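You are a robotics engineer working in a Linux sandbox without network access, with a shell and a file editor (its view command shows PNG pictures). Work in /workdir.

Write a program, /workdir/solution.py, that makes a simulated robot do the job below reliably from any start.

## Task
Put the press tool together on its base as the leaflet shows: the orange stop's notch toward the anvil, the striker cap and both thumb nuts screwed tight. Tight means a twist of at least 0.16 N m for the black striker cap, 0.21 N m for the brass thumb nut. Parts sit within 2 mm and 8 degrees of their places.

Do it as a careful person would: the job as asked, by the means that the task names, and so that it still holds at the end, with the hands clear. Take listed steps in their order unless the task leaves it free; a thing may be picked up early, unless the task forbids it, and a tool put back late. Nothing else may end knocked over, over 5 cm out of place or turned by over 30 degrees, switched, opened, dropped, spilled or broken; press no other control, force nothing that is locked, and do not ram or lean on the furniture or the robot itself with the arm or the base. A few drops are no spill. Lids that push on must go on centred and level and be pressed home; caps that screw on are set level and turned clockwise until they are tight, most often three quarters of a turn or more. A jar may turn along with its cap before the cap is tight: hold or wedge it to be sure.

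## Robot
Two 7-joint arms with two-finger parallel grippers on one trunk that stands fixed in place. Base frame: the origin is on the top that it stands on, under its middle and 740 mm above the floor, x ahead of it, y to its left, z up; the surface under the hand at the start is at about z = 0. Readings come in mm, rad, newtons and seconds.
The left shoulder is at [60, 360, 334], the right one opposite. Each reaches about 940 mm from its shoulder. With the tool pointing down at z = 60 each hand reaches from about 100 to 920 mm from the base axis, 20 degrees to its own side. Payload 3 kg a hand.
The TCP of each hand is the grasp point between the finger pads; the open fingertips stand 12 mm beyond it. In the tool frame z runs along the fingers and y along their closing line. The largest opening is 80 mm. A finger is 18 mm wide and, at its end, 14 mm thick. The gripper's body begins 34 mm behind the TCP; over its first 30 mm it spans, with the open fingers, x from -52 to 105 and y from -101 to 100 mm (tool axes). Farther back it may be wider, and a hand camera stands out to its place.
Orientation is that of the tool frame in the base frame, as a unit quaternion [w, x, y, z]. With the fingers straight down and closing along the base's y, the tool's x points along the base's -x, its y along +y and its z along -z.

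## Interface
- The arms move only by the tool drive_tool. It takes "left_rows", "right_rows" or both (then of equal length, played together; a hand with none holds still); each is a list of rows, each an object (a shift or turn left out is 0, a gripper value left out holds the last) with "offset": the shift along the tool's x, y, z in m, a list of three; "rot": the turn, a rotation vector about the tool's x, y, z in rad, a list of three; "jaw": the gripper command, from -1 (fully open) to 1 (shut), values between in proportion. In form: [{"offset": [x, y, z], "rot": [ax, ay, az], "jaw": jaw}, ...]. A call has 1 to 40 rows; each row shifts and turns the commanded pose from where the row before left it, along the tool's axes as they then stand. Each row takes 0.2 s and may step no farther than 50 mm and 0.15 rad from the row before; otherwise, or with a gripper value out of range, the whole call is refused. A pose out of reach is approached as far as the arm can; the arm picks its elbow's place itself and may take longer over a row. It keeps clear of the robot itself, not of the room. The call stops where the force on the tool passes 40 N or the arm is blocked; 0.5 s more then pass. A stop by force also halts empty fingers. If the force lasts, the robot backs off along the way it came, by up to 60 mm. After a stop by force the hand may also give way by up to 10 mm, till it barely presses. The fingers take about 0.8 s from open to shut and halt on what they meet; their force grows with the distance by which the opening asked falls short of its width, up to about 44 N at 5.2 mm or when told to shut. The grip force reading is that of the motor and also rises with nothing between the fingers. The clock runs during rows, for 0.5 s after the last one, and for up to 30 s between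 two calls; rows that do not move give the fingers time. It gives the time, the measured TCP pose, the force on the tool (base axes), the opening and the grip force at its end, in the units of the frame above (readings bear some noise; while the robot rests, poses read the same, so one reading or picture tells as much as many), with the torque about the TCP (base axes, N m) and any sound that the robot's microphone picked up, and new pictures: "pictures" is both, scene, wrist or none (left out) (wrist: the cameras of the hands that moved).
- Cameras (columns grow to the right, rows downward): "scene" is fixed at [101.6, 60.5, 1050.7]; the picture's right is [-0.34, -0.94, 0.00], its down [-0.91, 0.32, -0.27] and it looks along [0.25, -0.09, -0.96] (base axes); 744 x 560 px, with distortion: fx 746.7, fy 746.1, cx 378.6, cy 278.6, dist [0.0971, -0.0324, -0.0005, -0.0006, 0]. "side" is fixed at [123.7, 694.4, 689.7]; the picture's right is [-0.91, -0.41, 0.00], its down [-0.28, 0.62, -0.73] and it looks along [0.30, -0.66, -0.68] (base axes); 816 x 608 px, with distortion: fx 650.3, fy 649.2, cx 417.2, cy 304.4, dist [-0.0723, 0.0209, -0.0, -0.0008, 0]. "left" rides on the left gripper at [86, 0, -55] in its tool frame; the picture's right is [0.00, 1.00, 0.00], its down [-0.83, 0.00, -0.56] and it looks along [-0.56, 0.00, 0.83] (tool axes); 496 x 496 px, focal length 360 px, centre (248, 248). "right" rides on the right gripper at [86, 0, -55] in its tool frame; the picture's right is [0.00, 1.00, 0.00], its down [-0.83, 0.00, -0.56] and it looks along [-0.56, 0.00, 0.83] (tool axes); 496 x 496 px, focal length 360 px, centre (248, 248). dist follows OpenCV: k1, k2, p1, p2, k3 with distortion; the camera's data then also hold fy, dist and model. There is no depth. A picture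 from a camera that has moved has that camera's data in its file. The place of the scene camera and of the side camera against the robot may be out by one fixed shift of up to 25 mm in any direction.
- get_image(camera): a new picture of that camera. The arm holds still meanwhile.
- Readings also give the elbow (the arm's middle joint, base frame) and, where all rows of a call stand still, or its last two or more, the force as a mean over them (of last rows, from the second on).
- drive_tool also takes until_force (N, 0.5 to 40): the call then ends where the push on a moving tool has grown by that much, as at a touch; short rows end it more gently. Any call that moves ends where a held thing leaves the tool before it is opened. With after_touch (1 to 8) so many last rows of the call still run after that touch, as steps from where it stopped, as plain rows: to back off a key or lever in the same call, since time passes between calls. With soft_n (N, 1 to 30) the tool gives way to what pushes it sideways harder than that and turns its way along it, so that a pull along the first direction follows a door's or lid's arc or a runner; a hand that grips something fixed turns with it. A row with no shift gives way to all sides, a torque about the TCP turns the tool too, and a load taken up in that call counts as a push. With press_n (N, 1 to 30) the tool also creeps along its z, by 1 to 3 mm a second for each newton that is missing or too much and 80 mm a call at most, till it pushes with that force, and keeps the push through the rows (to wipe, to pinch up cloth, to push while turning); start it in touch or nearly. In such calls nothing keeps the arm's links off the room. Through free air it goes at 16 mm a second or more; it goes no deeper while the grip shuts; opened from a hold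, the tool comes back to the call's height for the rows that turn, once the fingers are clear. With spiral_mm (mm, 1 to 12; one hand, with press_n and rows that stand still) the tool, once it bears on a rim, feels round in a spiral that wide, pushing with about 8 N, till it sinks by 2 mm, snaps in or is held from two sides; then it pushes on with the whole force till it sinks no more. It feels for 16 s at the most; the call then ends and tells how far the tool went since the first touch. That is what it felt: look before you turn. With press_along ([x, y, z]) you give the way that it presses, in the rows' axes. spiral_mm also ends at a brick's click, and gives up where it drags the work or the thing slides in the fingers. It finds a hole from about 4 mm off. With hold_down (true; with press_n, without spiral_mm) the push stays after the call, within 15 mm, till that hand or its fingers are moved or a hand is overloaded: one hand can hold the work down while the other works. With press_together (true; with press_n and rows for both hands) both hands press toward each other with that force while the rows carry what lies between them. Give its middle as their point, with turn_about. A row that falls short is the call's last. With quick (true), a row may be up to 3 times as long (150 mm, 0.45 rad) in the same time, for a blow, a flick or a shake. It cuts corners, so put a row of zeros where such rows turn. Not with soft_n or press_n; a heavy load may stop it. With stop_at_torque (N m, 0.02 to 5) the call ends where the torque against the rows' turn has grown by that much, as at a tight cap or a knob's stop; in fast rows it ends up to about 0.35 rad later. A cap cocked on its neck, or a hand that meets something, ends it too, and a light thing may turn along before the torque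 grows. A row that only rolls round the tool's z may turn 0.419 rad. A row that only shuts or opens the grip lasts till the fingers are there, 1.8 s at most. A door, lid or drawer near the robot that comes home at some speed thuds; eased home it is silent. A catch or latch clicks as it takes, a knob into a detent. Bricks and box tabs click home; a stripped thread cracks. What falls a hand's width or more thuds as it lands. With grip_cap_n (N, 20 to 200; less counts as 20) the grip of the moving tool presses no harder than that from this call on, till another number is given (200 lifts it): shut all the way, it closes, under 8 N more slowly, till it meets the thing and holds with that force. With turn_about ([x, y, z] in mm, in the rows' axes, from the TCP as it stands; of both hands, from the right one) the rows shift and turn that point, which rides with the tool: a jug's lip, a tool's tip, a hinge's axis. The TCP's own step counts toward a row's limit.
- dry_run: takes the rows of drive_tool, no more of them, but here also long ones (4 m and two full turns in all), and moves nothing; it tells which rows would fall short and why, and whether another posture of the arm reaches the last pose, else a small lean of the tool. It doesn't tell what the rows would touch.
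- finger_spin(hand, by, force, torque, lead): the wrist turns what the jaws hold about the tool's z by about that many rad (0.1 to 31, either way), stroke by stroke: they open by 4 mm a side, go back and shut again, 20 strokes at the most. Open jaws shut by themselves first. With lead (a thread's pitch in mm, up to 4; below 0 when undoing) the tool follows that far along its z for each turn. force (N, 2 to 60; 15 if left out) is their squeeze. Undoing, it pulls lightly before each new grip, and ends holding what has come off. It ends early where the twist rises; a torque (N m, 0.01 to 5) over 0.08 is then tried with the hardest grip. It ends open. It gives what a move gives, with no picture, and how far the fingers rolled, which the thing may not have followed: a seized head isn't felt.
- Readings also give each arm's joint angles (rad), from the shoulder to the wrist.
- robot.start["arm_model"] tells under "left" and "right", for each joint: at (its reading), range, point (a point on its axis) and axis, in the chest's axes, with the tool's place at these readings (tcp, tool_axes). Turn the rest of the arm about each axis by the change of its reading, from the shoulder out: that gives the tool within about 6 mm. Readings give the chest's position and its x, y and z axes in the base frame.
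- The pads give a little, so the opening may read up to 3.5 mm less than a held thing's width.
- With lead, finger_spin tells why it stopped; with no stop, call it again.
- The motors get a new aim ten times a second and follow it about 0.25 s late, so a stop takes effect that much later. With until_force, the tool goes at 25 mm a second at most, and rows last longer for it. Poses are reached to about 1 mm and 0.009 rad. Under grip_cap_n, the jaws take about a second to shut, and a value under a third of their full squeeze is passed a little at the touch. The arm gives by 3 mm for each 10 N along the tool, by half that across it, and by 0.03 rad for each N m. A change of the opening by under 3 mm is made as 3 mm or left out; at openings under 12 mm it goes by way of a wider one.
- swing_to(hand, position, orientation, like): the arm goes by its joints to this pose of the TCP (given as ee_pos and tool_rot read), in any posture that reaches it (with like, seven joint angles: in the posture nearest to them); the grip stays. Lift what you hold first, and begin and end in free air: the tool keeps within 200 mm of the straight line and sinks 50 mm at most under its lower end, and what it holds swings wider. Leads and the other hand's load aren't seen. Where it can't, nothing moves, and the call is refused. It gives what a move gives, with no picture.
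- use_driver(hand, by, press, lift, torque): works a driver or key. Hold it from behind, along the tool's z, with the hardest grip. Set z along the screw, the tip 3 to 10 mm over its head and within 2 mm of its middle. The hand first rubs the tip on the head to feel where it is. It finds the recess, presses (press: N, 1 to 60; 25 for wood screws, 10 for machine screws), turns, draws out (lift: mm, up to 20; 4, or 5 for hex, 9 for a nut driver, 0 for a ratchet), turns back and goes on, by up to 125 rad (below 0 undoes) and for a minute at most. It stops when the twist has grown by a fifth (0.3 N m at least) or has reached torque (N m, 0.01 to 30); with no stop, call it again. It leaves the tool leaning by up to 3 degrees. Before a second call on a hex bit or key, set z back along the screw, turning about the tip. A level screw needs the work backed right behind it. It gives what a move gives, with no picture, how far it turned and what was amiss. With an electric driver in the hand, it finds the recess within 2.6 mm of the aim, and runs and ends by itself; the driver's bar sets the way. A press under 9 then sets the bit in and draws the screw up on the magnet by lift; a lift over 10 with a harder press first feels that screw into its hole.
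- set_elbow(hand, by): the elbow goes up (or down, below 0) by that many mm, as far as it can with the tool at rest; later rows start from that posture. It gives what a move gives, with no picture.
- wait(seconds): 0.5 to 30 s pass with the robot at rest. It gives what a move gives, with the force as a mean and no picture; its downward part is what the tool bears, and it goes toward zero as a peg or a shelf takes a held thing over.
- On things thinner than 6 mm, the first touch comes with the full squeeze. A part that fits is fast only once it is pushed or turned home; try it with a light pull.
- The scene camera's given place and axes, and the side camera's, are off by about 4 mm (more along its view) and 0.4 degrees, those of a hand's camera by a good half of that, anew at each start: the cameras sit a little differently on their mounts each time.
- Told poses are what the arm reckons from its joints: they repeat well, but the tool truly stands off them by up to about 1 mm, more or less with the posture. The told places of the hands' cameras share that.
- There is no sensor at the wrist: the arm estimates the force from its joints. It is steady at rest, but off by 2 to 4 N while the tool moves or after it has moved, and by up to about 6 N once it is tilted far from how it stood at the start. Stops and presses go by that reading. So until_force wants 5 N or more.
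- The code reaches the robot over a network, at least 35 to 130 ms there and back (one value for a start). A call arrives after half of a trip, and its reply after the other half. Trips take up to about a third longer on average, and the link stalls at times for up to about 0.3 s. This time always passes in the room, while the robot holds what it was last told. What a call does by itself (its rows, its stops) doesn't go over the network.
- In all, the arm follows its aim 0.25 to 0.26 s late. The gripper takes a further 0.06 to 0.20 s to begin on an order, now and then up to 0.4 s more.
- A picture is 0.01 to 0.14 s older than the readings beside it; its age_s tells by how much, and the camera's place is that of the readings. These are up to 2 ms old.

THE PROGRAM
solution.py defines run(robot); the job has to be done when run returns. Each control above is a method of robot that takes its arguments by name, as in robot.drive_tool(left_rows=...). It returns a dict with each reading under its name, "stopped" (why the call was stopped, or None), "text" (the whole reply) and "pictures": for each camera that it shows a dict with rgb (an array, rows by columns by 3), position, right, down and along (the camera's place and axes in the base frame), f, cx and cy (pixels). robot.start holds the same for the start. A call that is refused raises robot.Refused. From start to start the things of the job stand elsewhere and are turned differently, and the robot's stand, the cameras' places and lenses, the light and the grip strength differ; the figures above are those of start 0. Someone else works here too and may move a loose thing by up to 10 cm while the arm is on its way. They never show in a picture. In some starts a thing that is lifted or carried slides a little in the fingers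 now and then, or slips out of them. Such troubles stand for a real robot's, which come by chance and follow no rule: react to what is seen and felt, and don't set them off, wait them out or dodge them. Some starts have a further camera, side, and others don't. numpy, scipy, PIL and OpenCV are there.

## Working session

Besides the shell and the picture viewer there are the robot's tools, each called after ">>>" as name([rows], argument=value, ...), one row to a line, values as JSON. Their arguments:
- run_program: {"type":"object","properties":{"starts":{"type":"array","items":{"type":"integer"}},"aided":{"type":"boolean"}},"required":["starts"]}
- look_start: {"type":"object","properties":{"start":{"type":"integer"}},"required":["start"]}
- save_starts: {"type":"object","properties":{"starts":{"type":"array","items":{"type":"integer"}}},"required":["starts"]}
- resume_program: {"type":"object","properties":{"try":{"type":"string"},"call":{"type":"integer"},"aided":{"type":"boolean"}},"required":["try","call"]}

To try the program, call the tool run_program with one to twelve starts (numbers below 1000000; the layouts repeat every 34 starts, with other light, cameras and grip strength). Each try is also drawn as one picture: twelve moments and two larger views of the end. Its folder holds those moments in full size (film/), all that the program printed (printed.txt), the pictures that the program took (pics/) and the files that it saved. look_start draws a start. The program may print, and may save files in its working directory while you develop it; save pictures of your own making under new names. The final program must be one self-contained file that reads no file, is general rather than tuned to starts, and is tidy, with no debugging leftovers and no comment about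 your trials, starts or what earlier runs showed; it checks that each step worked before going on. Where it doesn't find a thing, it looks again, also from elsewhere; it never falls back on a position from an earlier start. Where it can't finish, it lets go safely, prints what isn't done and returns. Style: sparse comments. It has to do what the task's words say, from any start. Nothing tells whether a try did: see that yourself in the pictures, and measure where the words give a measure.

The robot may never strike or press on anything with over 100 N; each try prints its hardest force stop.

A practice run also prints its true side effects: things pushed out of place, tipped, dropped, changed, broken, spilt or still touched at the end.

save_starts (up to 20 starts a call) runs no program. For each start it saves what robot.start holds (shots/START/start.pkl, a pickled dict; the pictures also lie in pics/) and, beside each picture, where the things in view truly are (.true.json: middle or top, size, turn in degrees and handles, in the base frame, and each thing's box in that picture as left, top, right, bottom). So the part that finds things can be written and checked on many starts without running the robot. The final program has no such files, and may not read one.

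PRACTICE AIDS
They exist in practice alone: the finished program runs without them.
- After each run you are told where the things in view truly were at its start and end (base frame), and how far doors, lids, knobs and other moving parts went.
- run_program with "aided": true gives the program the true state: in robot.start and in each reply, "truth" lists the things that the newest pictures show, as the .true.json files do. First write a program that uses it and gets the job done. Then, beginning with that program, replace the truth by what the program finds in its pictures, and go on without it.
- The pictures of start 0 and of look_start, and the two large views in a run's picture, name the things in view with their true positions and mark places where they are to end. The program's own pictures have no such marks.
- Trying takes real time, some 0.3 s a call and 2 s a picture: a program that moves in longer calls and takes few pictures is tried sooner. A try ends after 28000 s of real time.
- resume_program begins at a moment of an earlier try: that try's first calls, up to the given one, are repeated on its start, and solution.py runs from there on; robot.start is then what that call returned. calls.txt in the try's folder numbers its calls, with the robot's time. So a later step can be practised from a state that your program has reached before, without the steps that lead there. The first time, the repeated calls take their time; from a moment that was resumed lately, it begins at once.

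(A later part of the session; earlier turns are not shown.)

View /workdir/view/a.png

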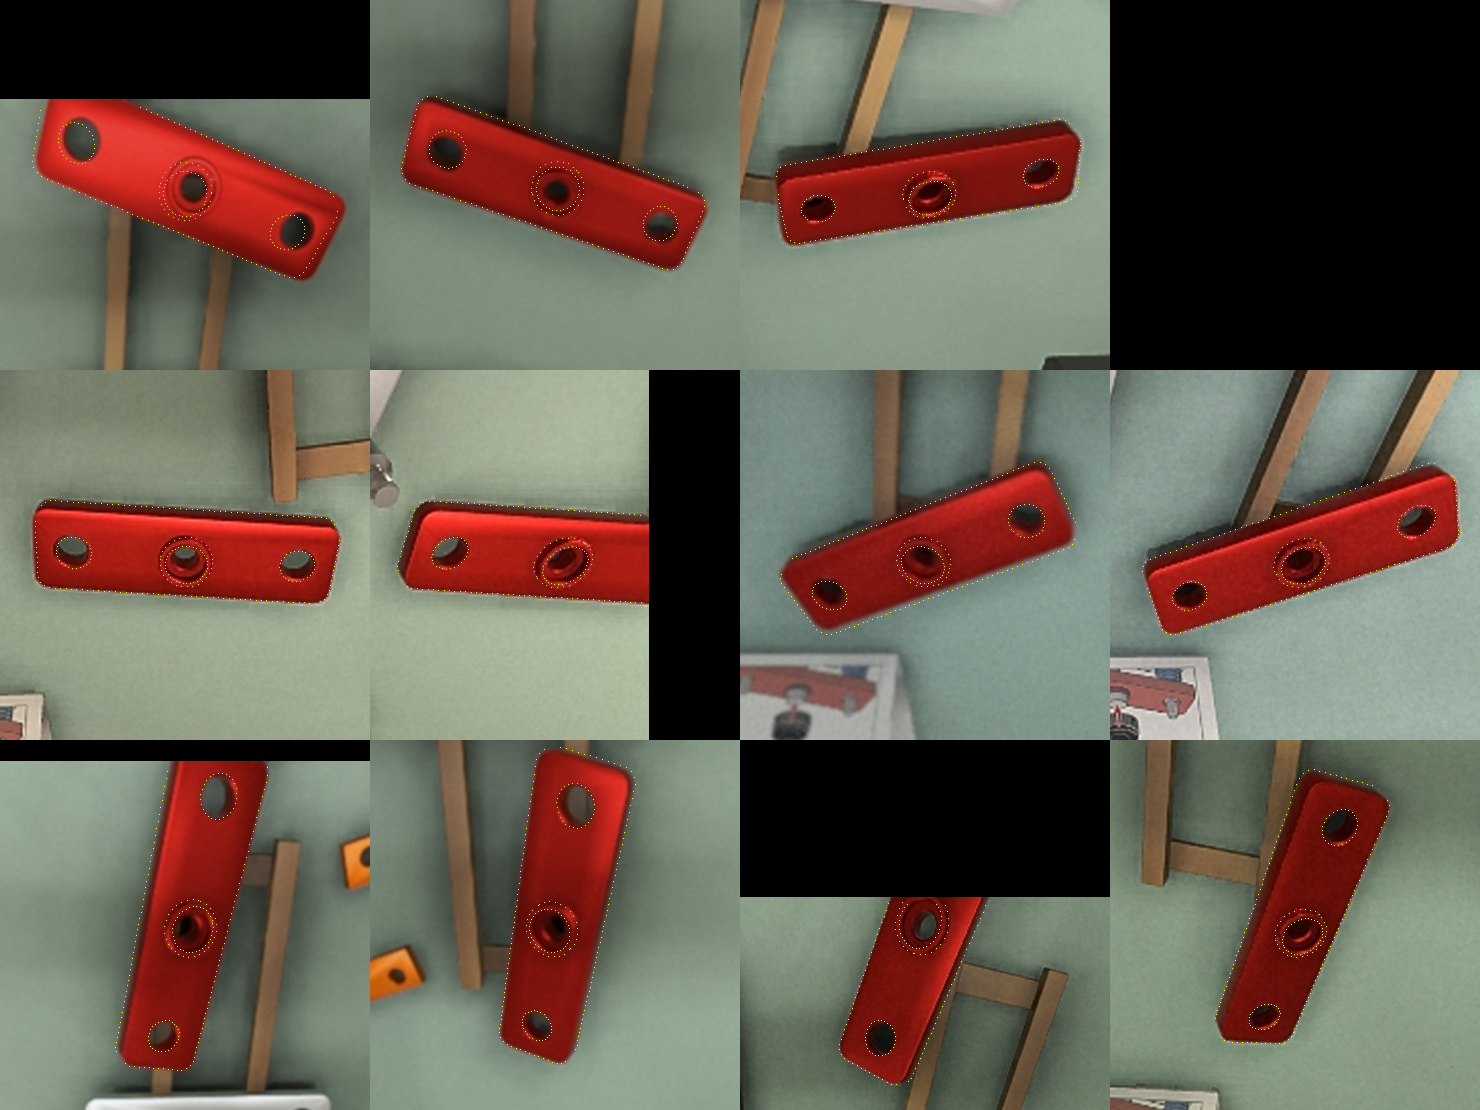

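```bash
cd /workdir && grep -v "^open\|^shut" runs/010_start9/log.txt | cut -c1-175 | tail -52 | head -44; grep -n -A3 "finge" runs/009_start9/log.txt | cut -c1-260 | head -40
```

```text
  #28 t371.5 drive r [357.7, 26.7, 121.4] F [1.6, 0.3, 1.0] Tz -0.09 gap 36.4 31.1 {'grip_cap_n': 200} 
  #29 t374.4 drive r [357.8, 26.6, 121.4] F [0.1, 0.3, 0.6] Tz -0.03 gap 36.4 30.6 {'stop_at_torque': 0.3} the torque grew by the amount asked; the commanded pose is now the m
slow [('ool base', [358.0, 26.0, 61.0], -99.0, 0), ('iker cap', [358.0, 27.0, 121.0], -120.0, 0)] Tz -0.03 yaw -1.83 {}
time: 374.4
left_ee_pos: [528.1, 360.4, 626.3]
left_tool_rot: [0.119, 0.001, 0.9 w: [153.9, -250.1, 626.9]
right joints allow a turn about the tool's z of: [2.618, -4.014]
chest position: [0.0, -0.0, 334.0]
chest axes: [[1.0, 0.0, 0.0], [0.0, 1.0, 0.0], [0.0, 0.0, 1.0]]
stopped in row 6 (right hand): the torque grew by the amount asked; the commanded pose is now the measured one
  #30 t375.8 drive r [357.6, 26.8, 121.3] F [0.6, 1.3, 1.1] Tz 0.09 gap 45.1 0.0  
  #31 t377.2 drive r [357.6, 26.9, 121.3] F [0.5, 0.9, 1.2] Tz 0.09 gap 37.4 30.7 {'grip_cap_n': 200} 
  #32 t382.4 drive r [357.9, 26.7, 121.6] F [0.1, 0.4, 0.8] Tz 0.09 gap 36.0 31.1 {'stop_at_torque': 0.45} the torque grew by the amount asked; the commanded pose is now the m
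slow [('ool base', [358.0, 26.0, 61.0], -99.0, 0), ('iker cap', [358.0, 26.0, 121.0], -128.0, 0)] Tz 0.09 yaw -1.95 {}
time: 382.4
left_ee_pos: [528.2, 360.4, 626.3]
left_tool_rot: [0.119, 0.001, 0.9 : [153.9, -250.1, 627.0]
right joints allow a turn about the tool's z of: [2.443, -4.014]
chest position: [0.0, -0.0, 334.0]
chest axes: [[1.0, 0.0, 0.0], [0.0, 1.0, 0.0], [0.0, 0.0, 1.0]]
stopped in row 16 (right hand): the torque grew by the amount asked; the commanded pose is now the measured one
  #33 t383.8 drive r [357.8, 26.8, 121.5] F [0.7, 0.6, 1.2] Tz -0.1 gap 45.1 0.1  
  #34 t385.2 drive r [357.8, 26.8, 121.4] F [0.6, 0.7, 1.5] Tz -0.1 gap 37.4 30.9 {'grip_cap_n': 200} 
  #35 t390.4 drive r [358.0, 27.0, 121.7] F [1.7, 0.6, 1.3] Tz 0.04 gap 36.8 29.4 {'stop_at_torque': 0.6} the torque grew by the amount asked; the commanded pose is now the me
slow [('ool base', [358.0, 26.0, 61.0], -99.0, 0), ('iker cap', [358.0, 26.0, 121.0], -128.0, 0)] Tz 0.04 yaw -2.03 {}
time: 390.4
left_ee_pos: [528.1, 360.4, 626.3]
left_tool_rot: [0.119, 0.001, 0.9 : [155.0, -249.9, 627.1]
right joints allow a turn about the tool's z of: [2.443, -4.189]
chest position: [0.0, -0.0, 334.0]
chest axes: [[1.0, 0.0, 0.0], [0.0, 1.0, 0.0], [0.0, 0.0, 1.0]]
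stopped in row 15 (right hand): the torque grew by the amount asked; the commanded pose is now the measured one
  #36 t391.1 drive r [358.0, 26.9, 121.7] F [1.6, 0.7, 1.0] Tz 0.42 gap 37.1 30.0  
more [('ool base', [358.0, 26.0, 61.0], -99.0, 0), ('iker cap', [358.0, 26.0, 121.0], -128.0, 0)] Tz 0.42 yaw -2.08 {}
  #37 t391.9 drive r [358.0, 26.9, 121.7] F [1.2, 1.0, 0.6] Tz 0.43 gap 37.4 30.7  
more [('ool base', [358.0, 26.0, 61.0], -99.0, 0), ('iker cap', [358.0, 26.0, 121.0], -128.0, 0)] Tz 0.43 yaw -2.14 {}
  #38 t392.6 drive r [358.1, 26.9, 121.7] F [2.1, 0.2, 0.6] Tz 0.32 gap 37.4 31.5  
more [('ool base', [358.0, 26.0, 61.0], -99.0, 0), ('iker cap', [358.0, 26.0, 121.0], -128.0, 0)] Tz 0.32 yaw -2.20 {}
  #39 t393.4 drive r [358.1, 27.0, 121.6] F [1.8, -0.2, 0.3] Tz 0.2 gap 37.4 30.9  
more [('ool base', [358.0, 26.0, 61.0], -99.0, 0), ('iker cap', [358.0, 26.0, 121.0], -128.0, 0)] Tz 0.2 yaw -2.26 {}
  #40 t394.1 drive r [358.2, 26.9, 121.6] F [0.4, 1.0, 0.2] Tz 0.03 gap 37.4 30.8  
more [('ool base', [358.0, 26.0, 61.0], -99.0, 0), ('iker cap', [358.0, 26.0, 121.0], -128.0, 0)] Tz 0.03 yaw -2.32 {}
  #41 t394.9 drive r [358.2, 26.9, 121.6] F [0.6, 1.4, 0.3] Tz 0.0 gap 37.1 30.4  
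more [('ool base', [358.0, 26.0, 61.0], -99.0, 0), ('iker cap', [358.0, 26.0, 121.0], -128.0, 0)] Tz 0.0 yaw -2.38 {}
363:  #265 t388.7 finge r [358.1, 26.2, 121.5] F [0.6, -0.2, 0.8] Tz 0.0 gap 54.9 0.0 {'by': 20, 'force': 30, 'torque': 0.35, 'lead': 2} 
364- [ 0.86  0.19  0.06  2.44 -0.03  0.5  -0.47] [ 0.83  0.2   0.08  2.45 -0.03  0.48  1.81]
365:  #266 t412.4 finge r [357.1, 27.2, 122.0] F [0.3, -0.6, 1.4] Tz -0.09 gap 54.6 0.1 {'by': 20, 'force': 30, 'torque': 0.35, 'lead': 2} the twist at the wrist rose to the torque asked for
366- [ 0.83  0.2   0.08  2.45 -0.03  0.48  1.81] [ 0.39  0.23  0.5   2.44 -0.23  0.5  -0.96]
367-  #267 t413.9 drive r [357.9, 27.0, 155.5] F [1.4, 0.7, 0.4] Tz -0.13 gap 54.6 0.0  
368-  #268 pic right
--
403:  #295 t446.8 finge r [367.4, 86.8, 142.3] F [2.1, 1.2, 0.9] Tz -0.05 gap 0.0 24.3 {'by': 20, 'force': 30, 'torque': 0.35, 'lead': 2} the jaws are shut, and hold nothing
404- [ 0.93  0.28  0.04  2.25 -0.02  0.61 -0.43] [ 0.93  0.28  0.04  2.25 -0.02  0.61 -0.43]
405-  #296 t447.8 drive r [367.8, 85.9, 180.4] F [1.6, -0.3, 0.6] Tz -0.1 gap 0.0 24.2  
406-  #297 pic right
--
436:  #319 t535.9 finge l [347.5, -32.5, 126.2] F [1.1, -1.7, -1.6] Tz -0.01 gap 48.3 0.2 {'by': 20, 'force': 30, 'torque': 0.35, 'lead': 2} 
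437- [-0.88  0.18 -0.05  2.44  0.02  0.52 -0.01] [ 0.21  0.43 -1.09  2.41  0.7   0.63  3.52]
438:  #320 t598.1 finge l [347.8, -31.6, 123.4] F [-0.7, -1.1, -0.6] Tz 0.03 gap 48.3 0.1 {'by': 20, 'force': 30, 'torque': 0.35, 'lead': 2} 
439- [ 0.21  0.43 -1.09  2.41  0.7   0.63  3.52] [ 0.26  0.5  -1.14  2.4   0.8   0.66  3.48]
440:  #321 t623.5 finge l [347.4, -32.4, 123.0] F [1.2, -0.8, -0.8] Tz -0.04 gap 45.1 0.3 {'by': 20, 'force': 30, 'torque': 0.35, 'lead': 2} the twist at the wrist rose to the torque asked for
441- [ 0.26  0.5  -1.14  2.4   0.8   0.66  3.48] [ 0.15  0.4  -1.03  2.42  0.65  0.58  2.77]
442-  #322 t626.7 drive l [348.2, -32.3, 138.4] F [-0.6, -1.5, -0.9] Tz 0.14 gap 45.1 0.0  
443-  #323 pic left
```

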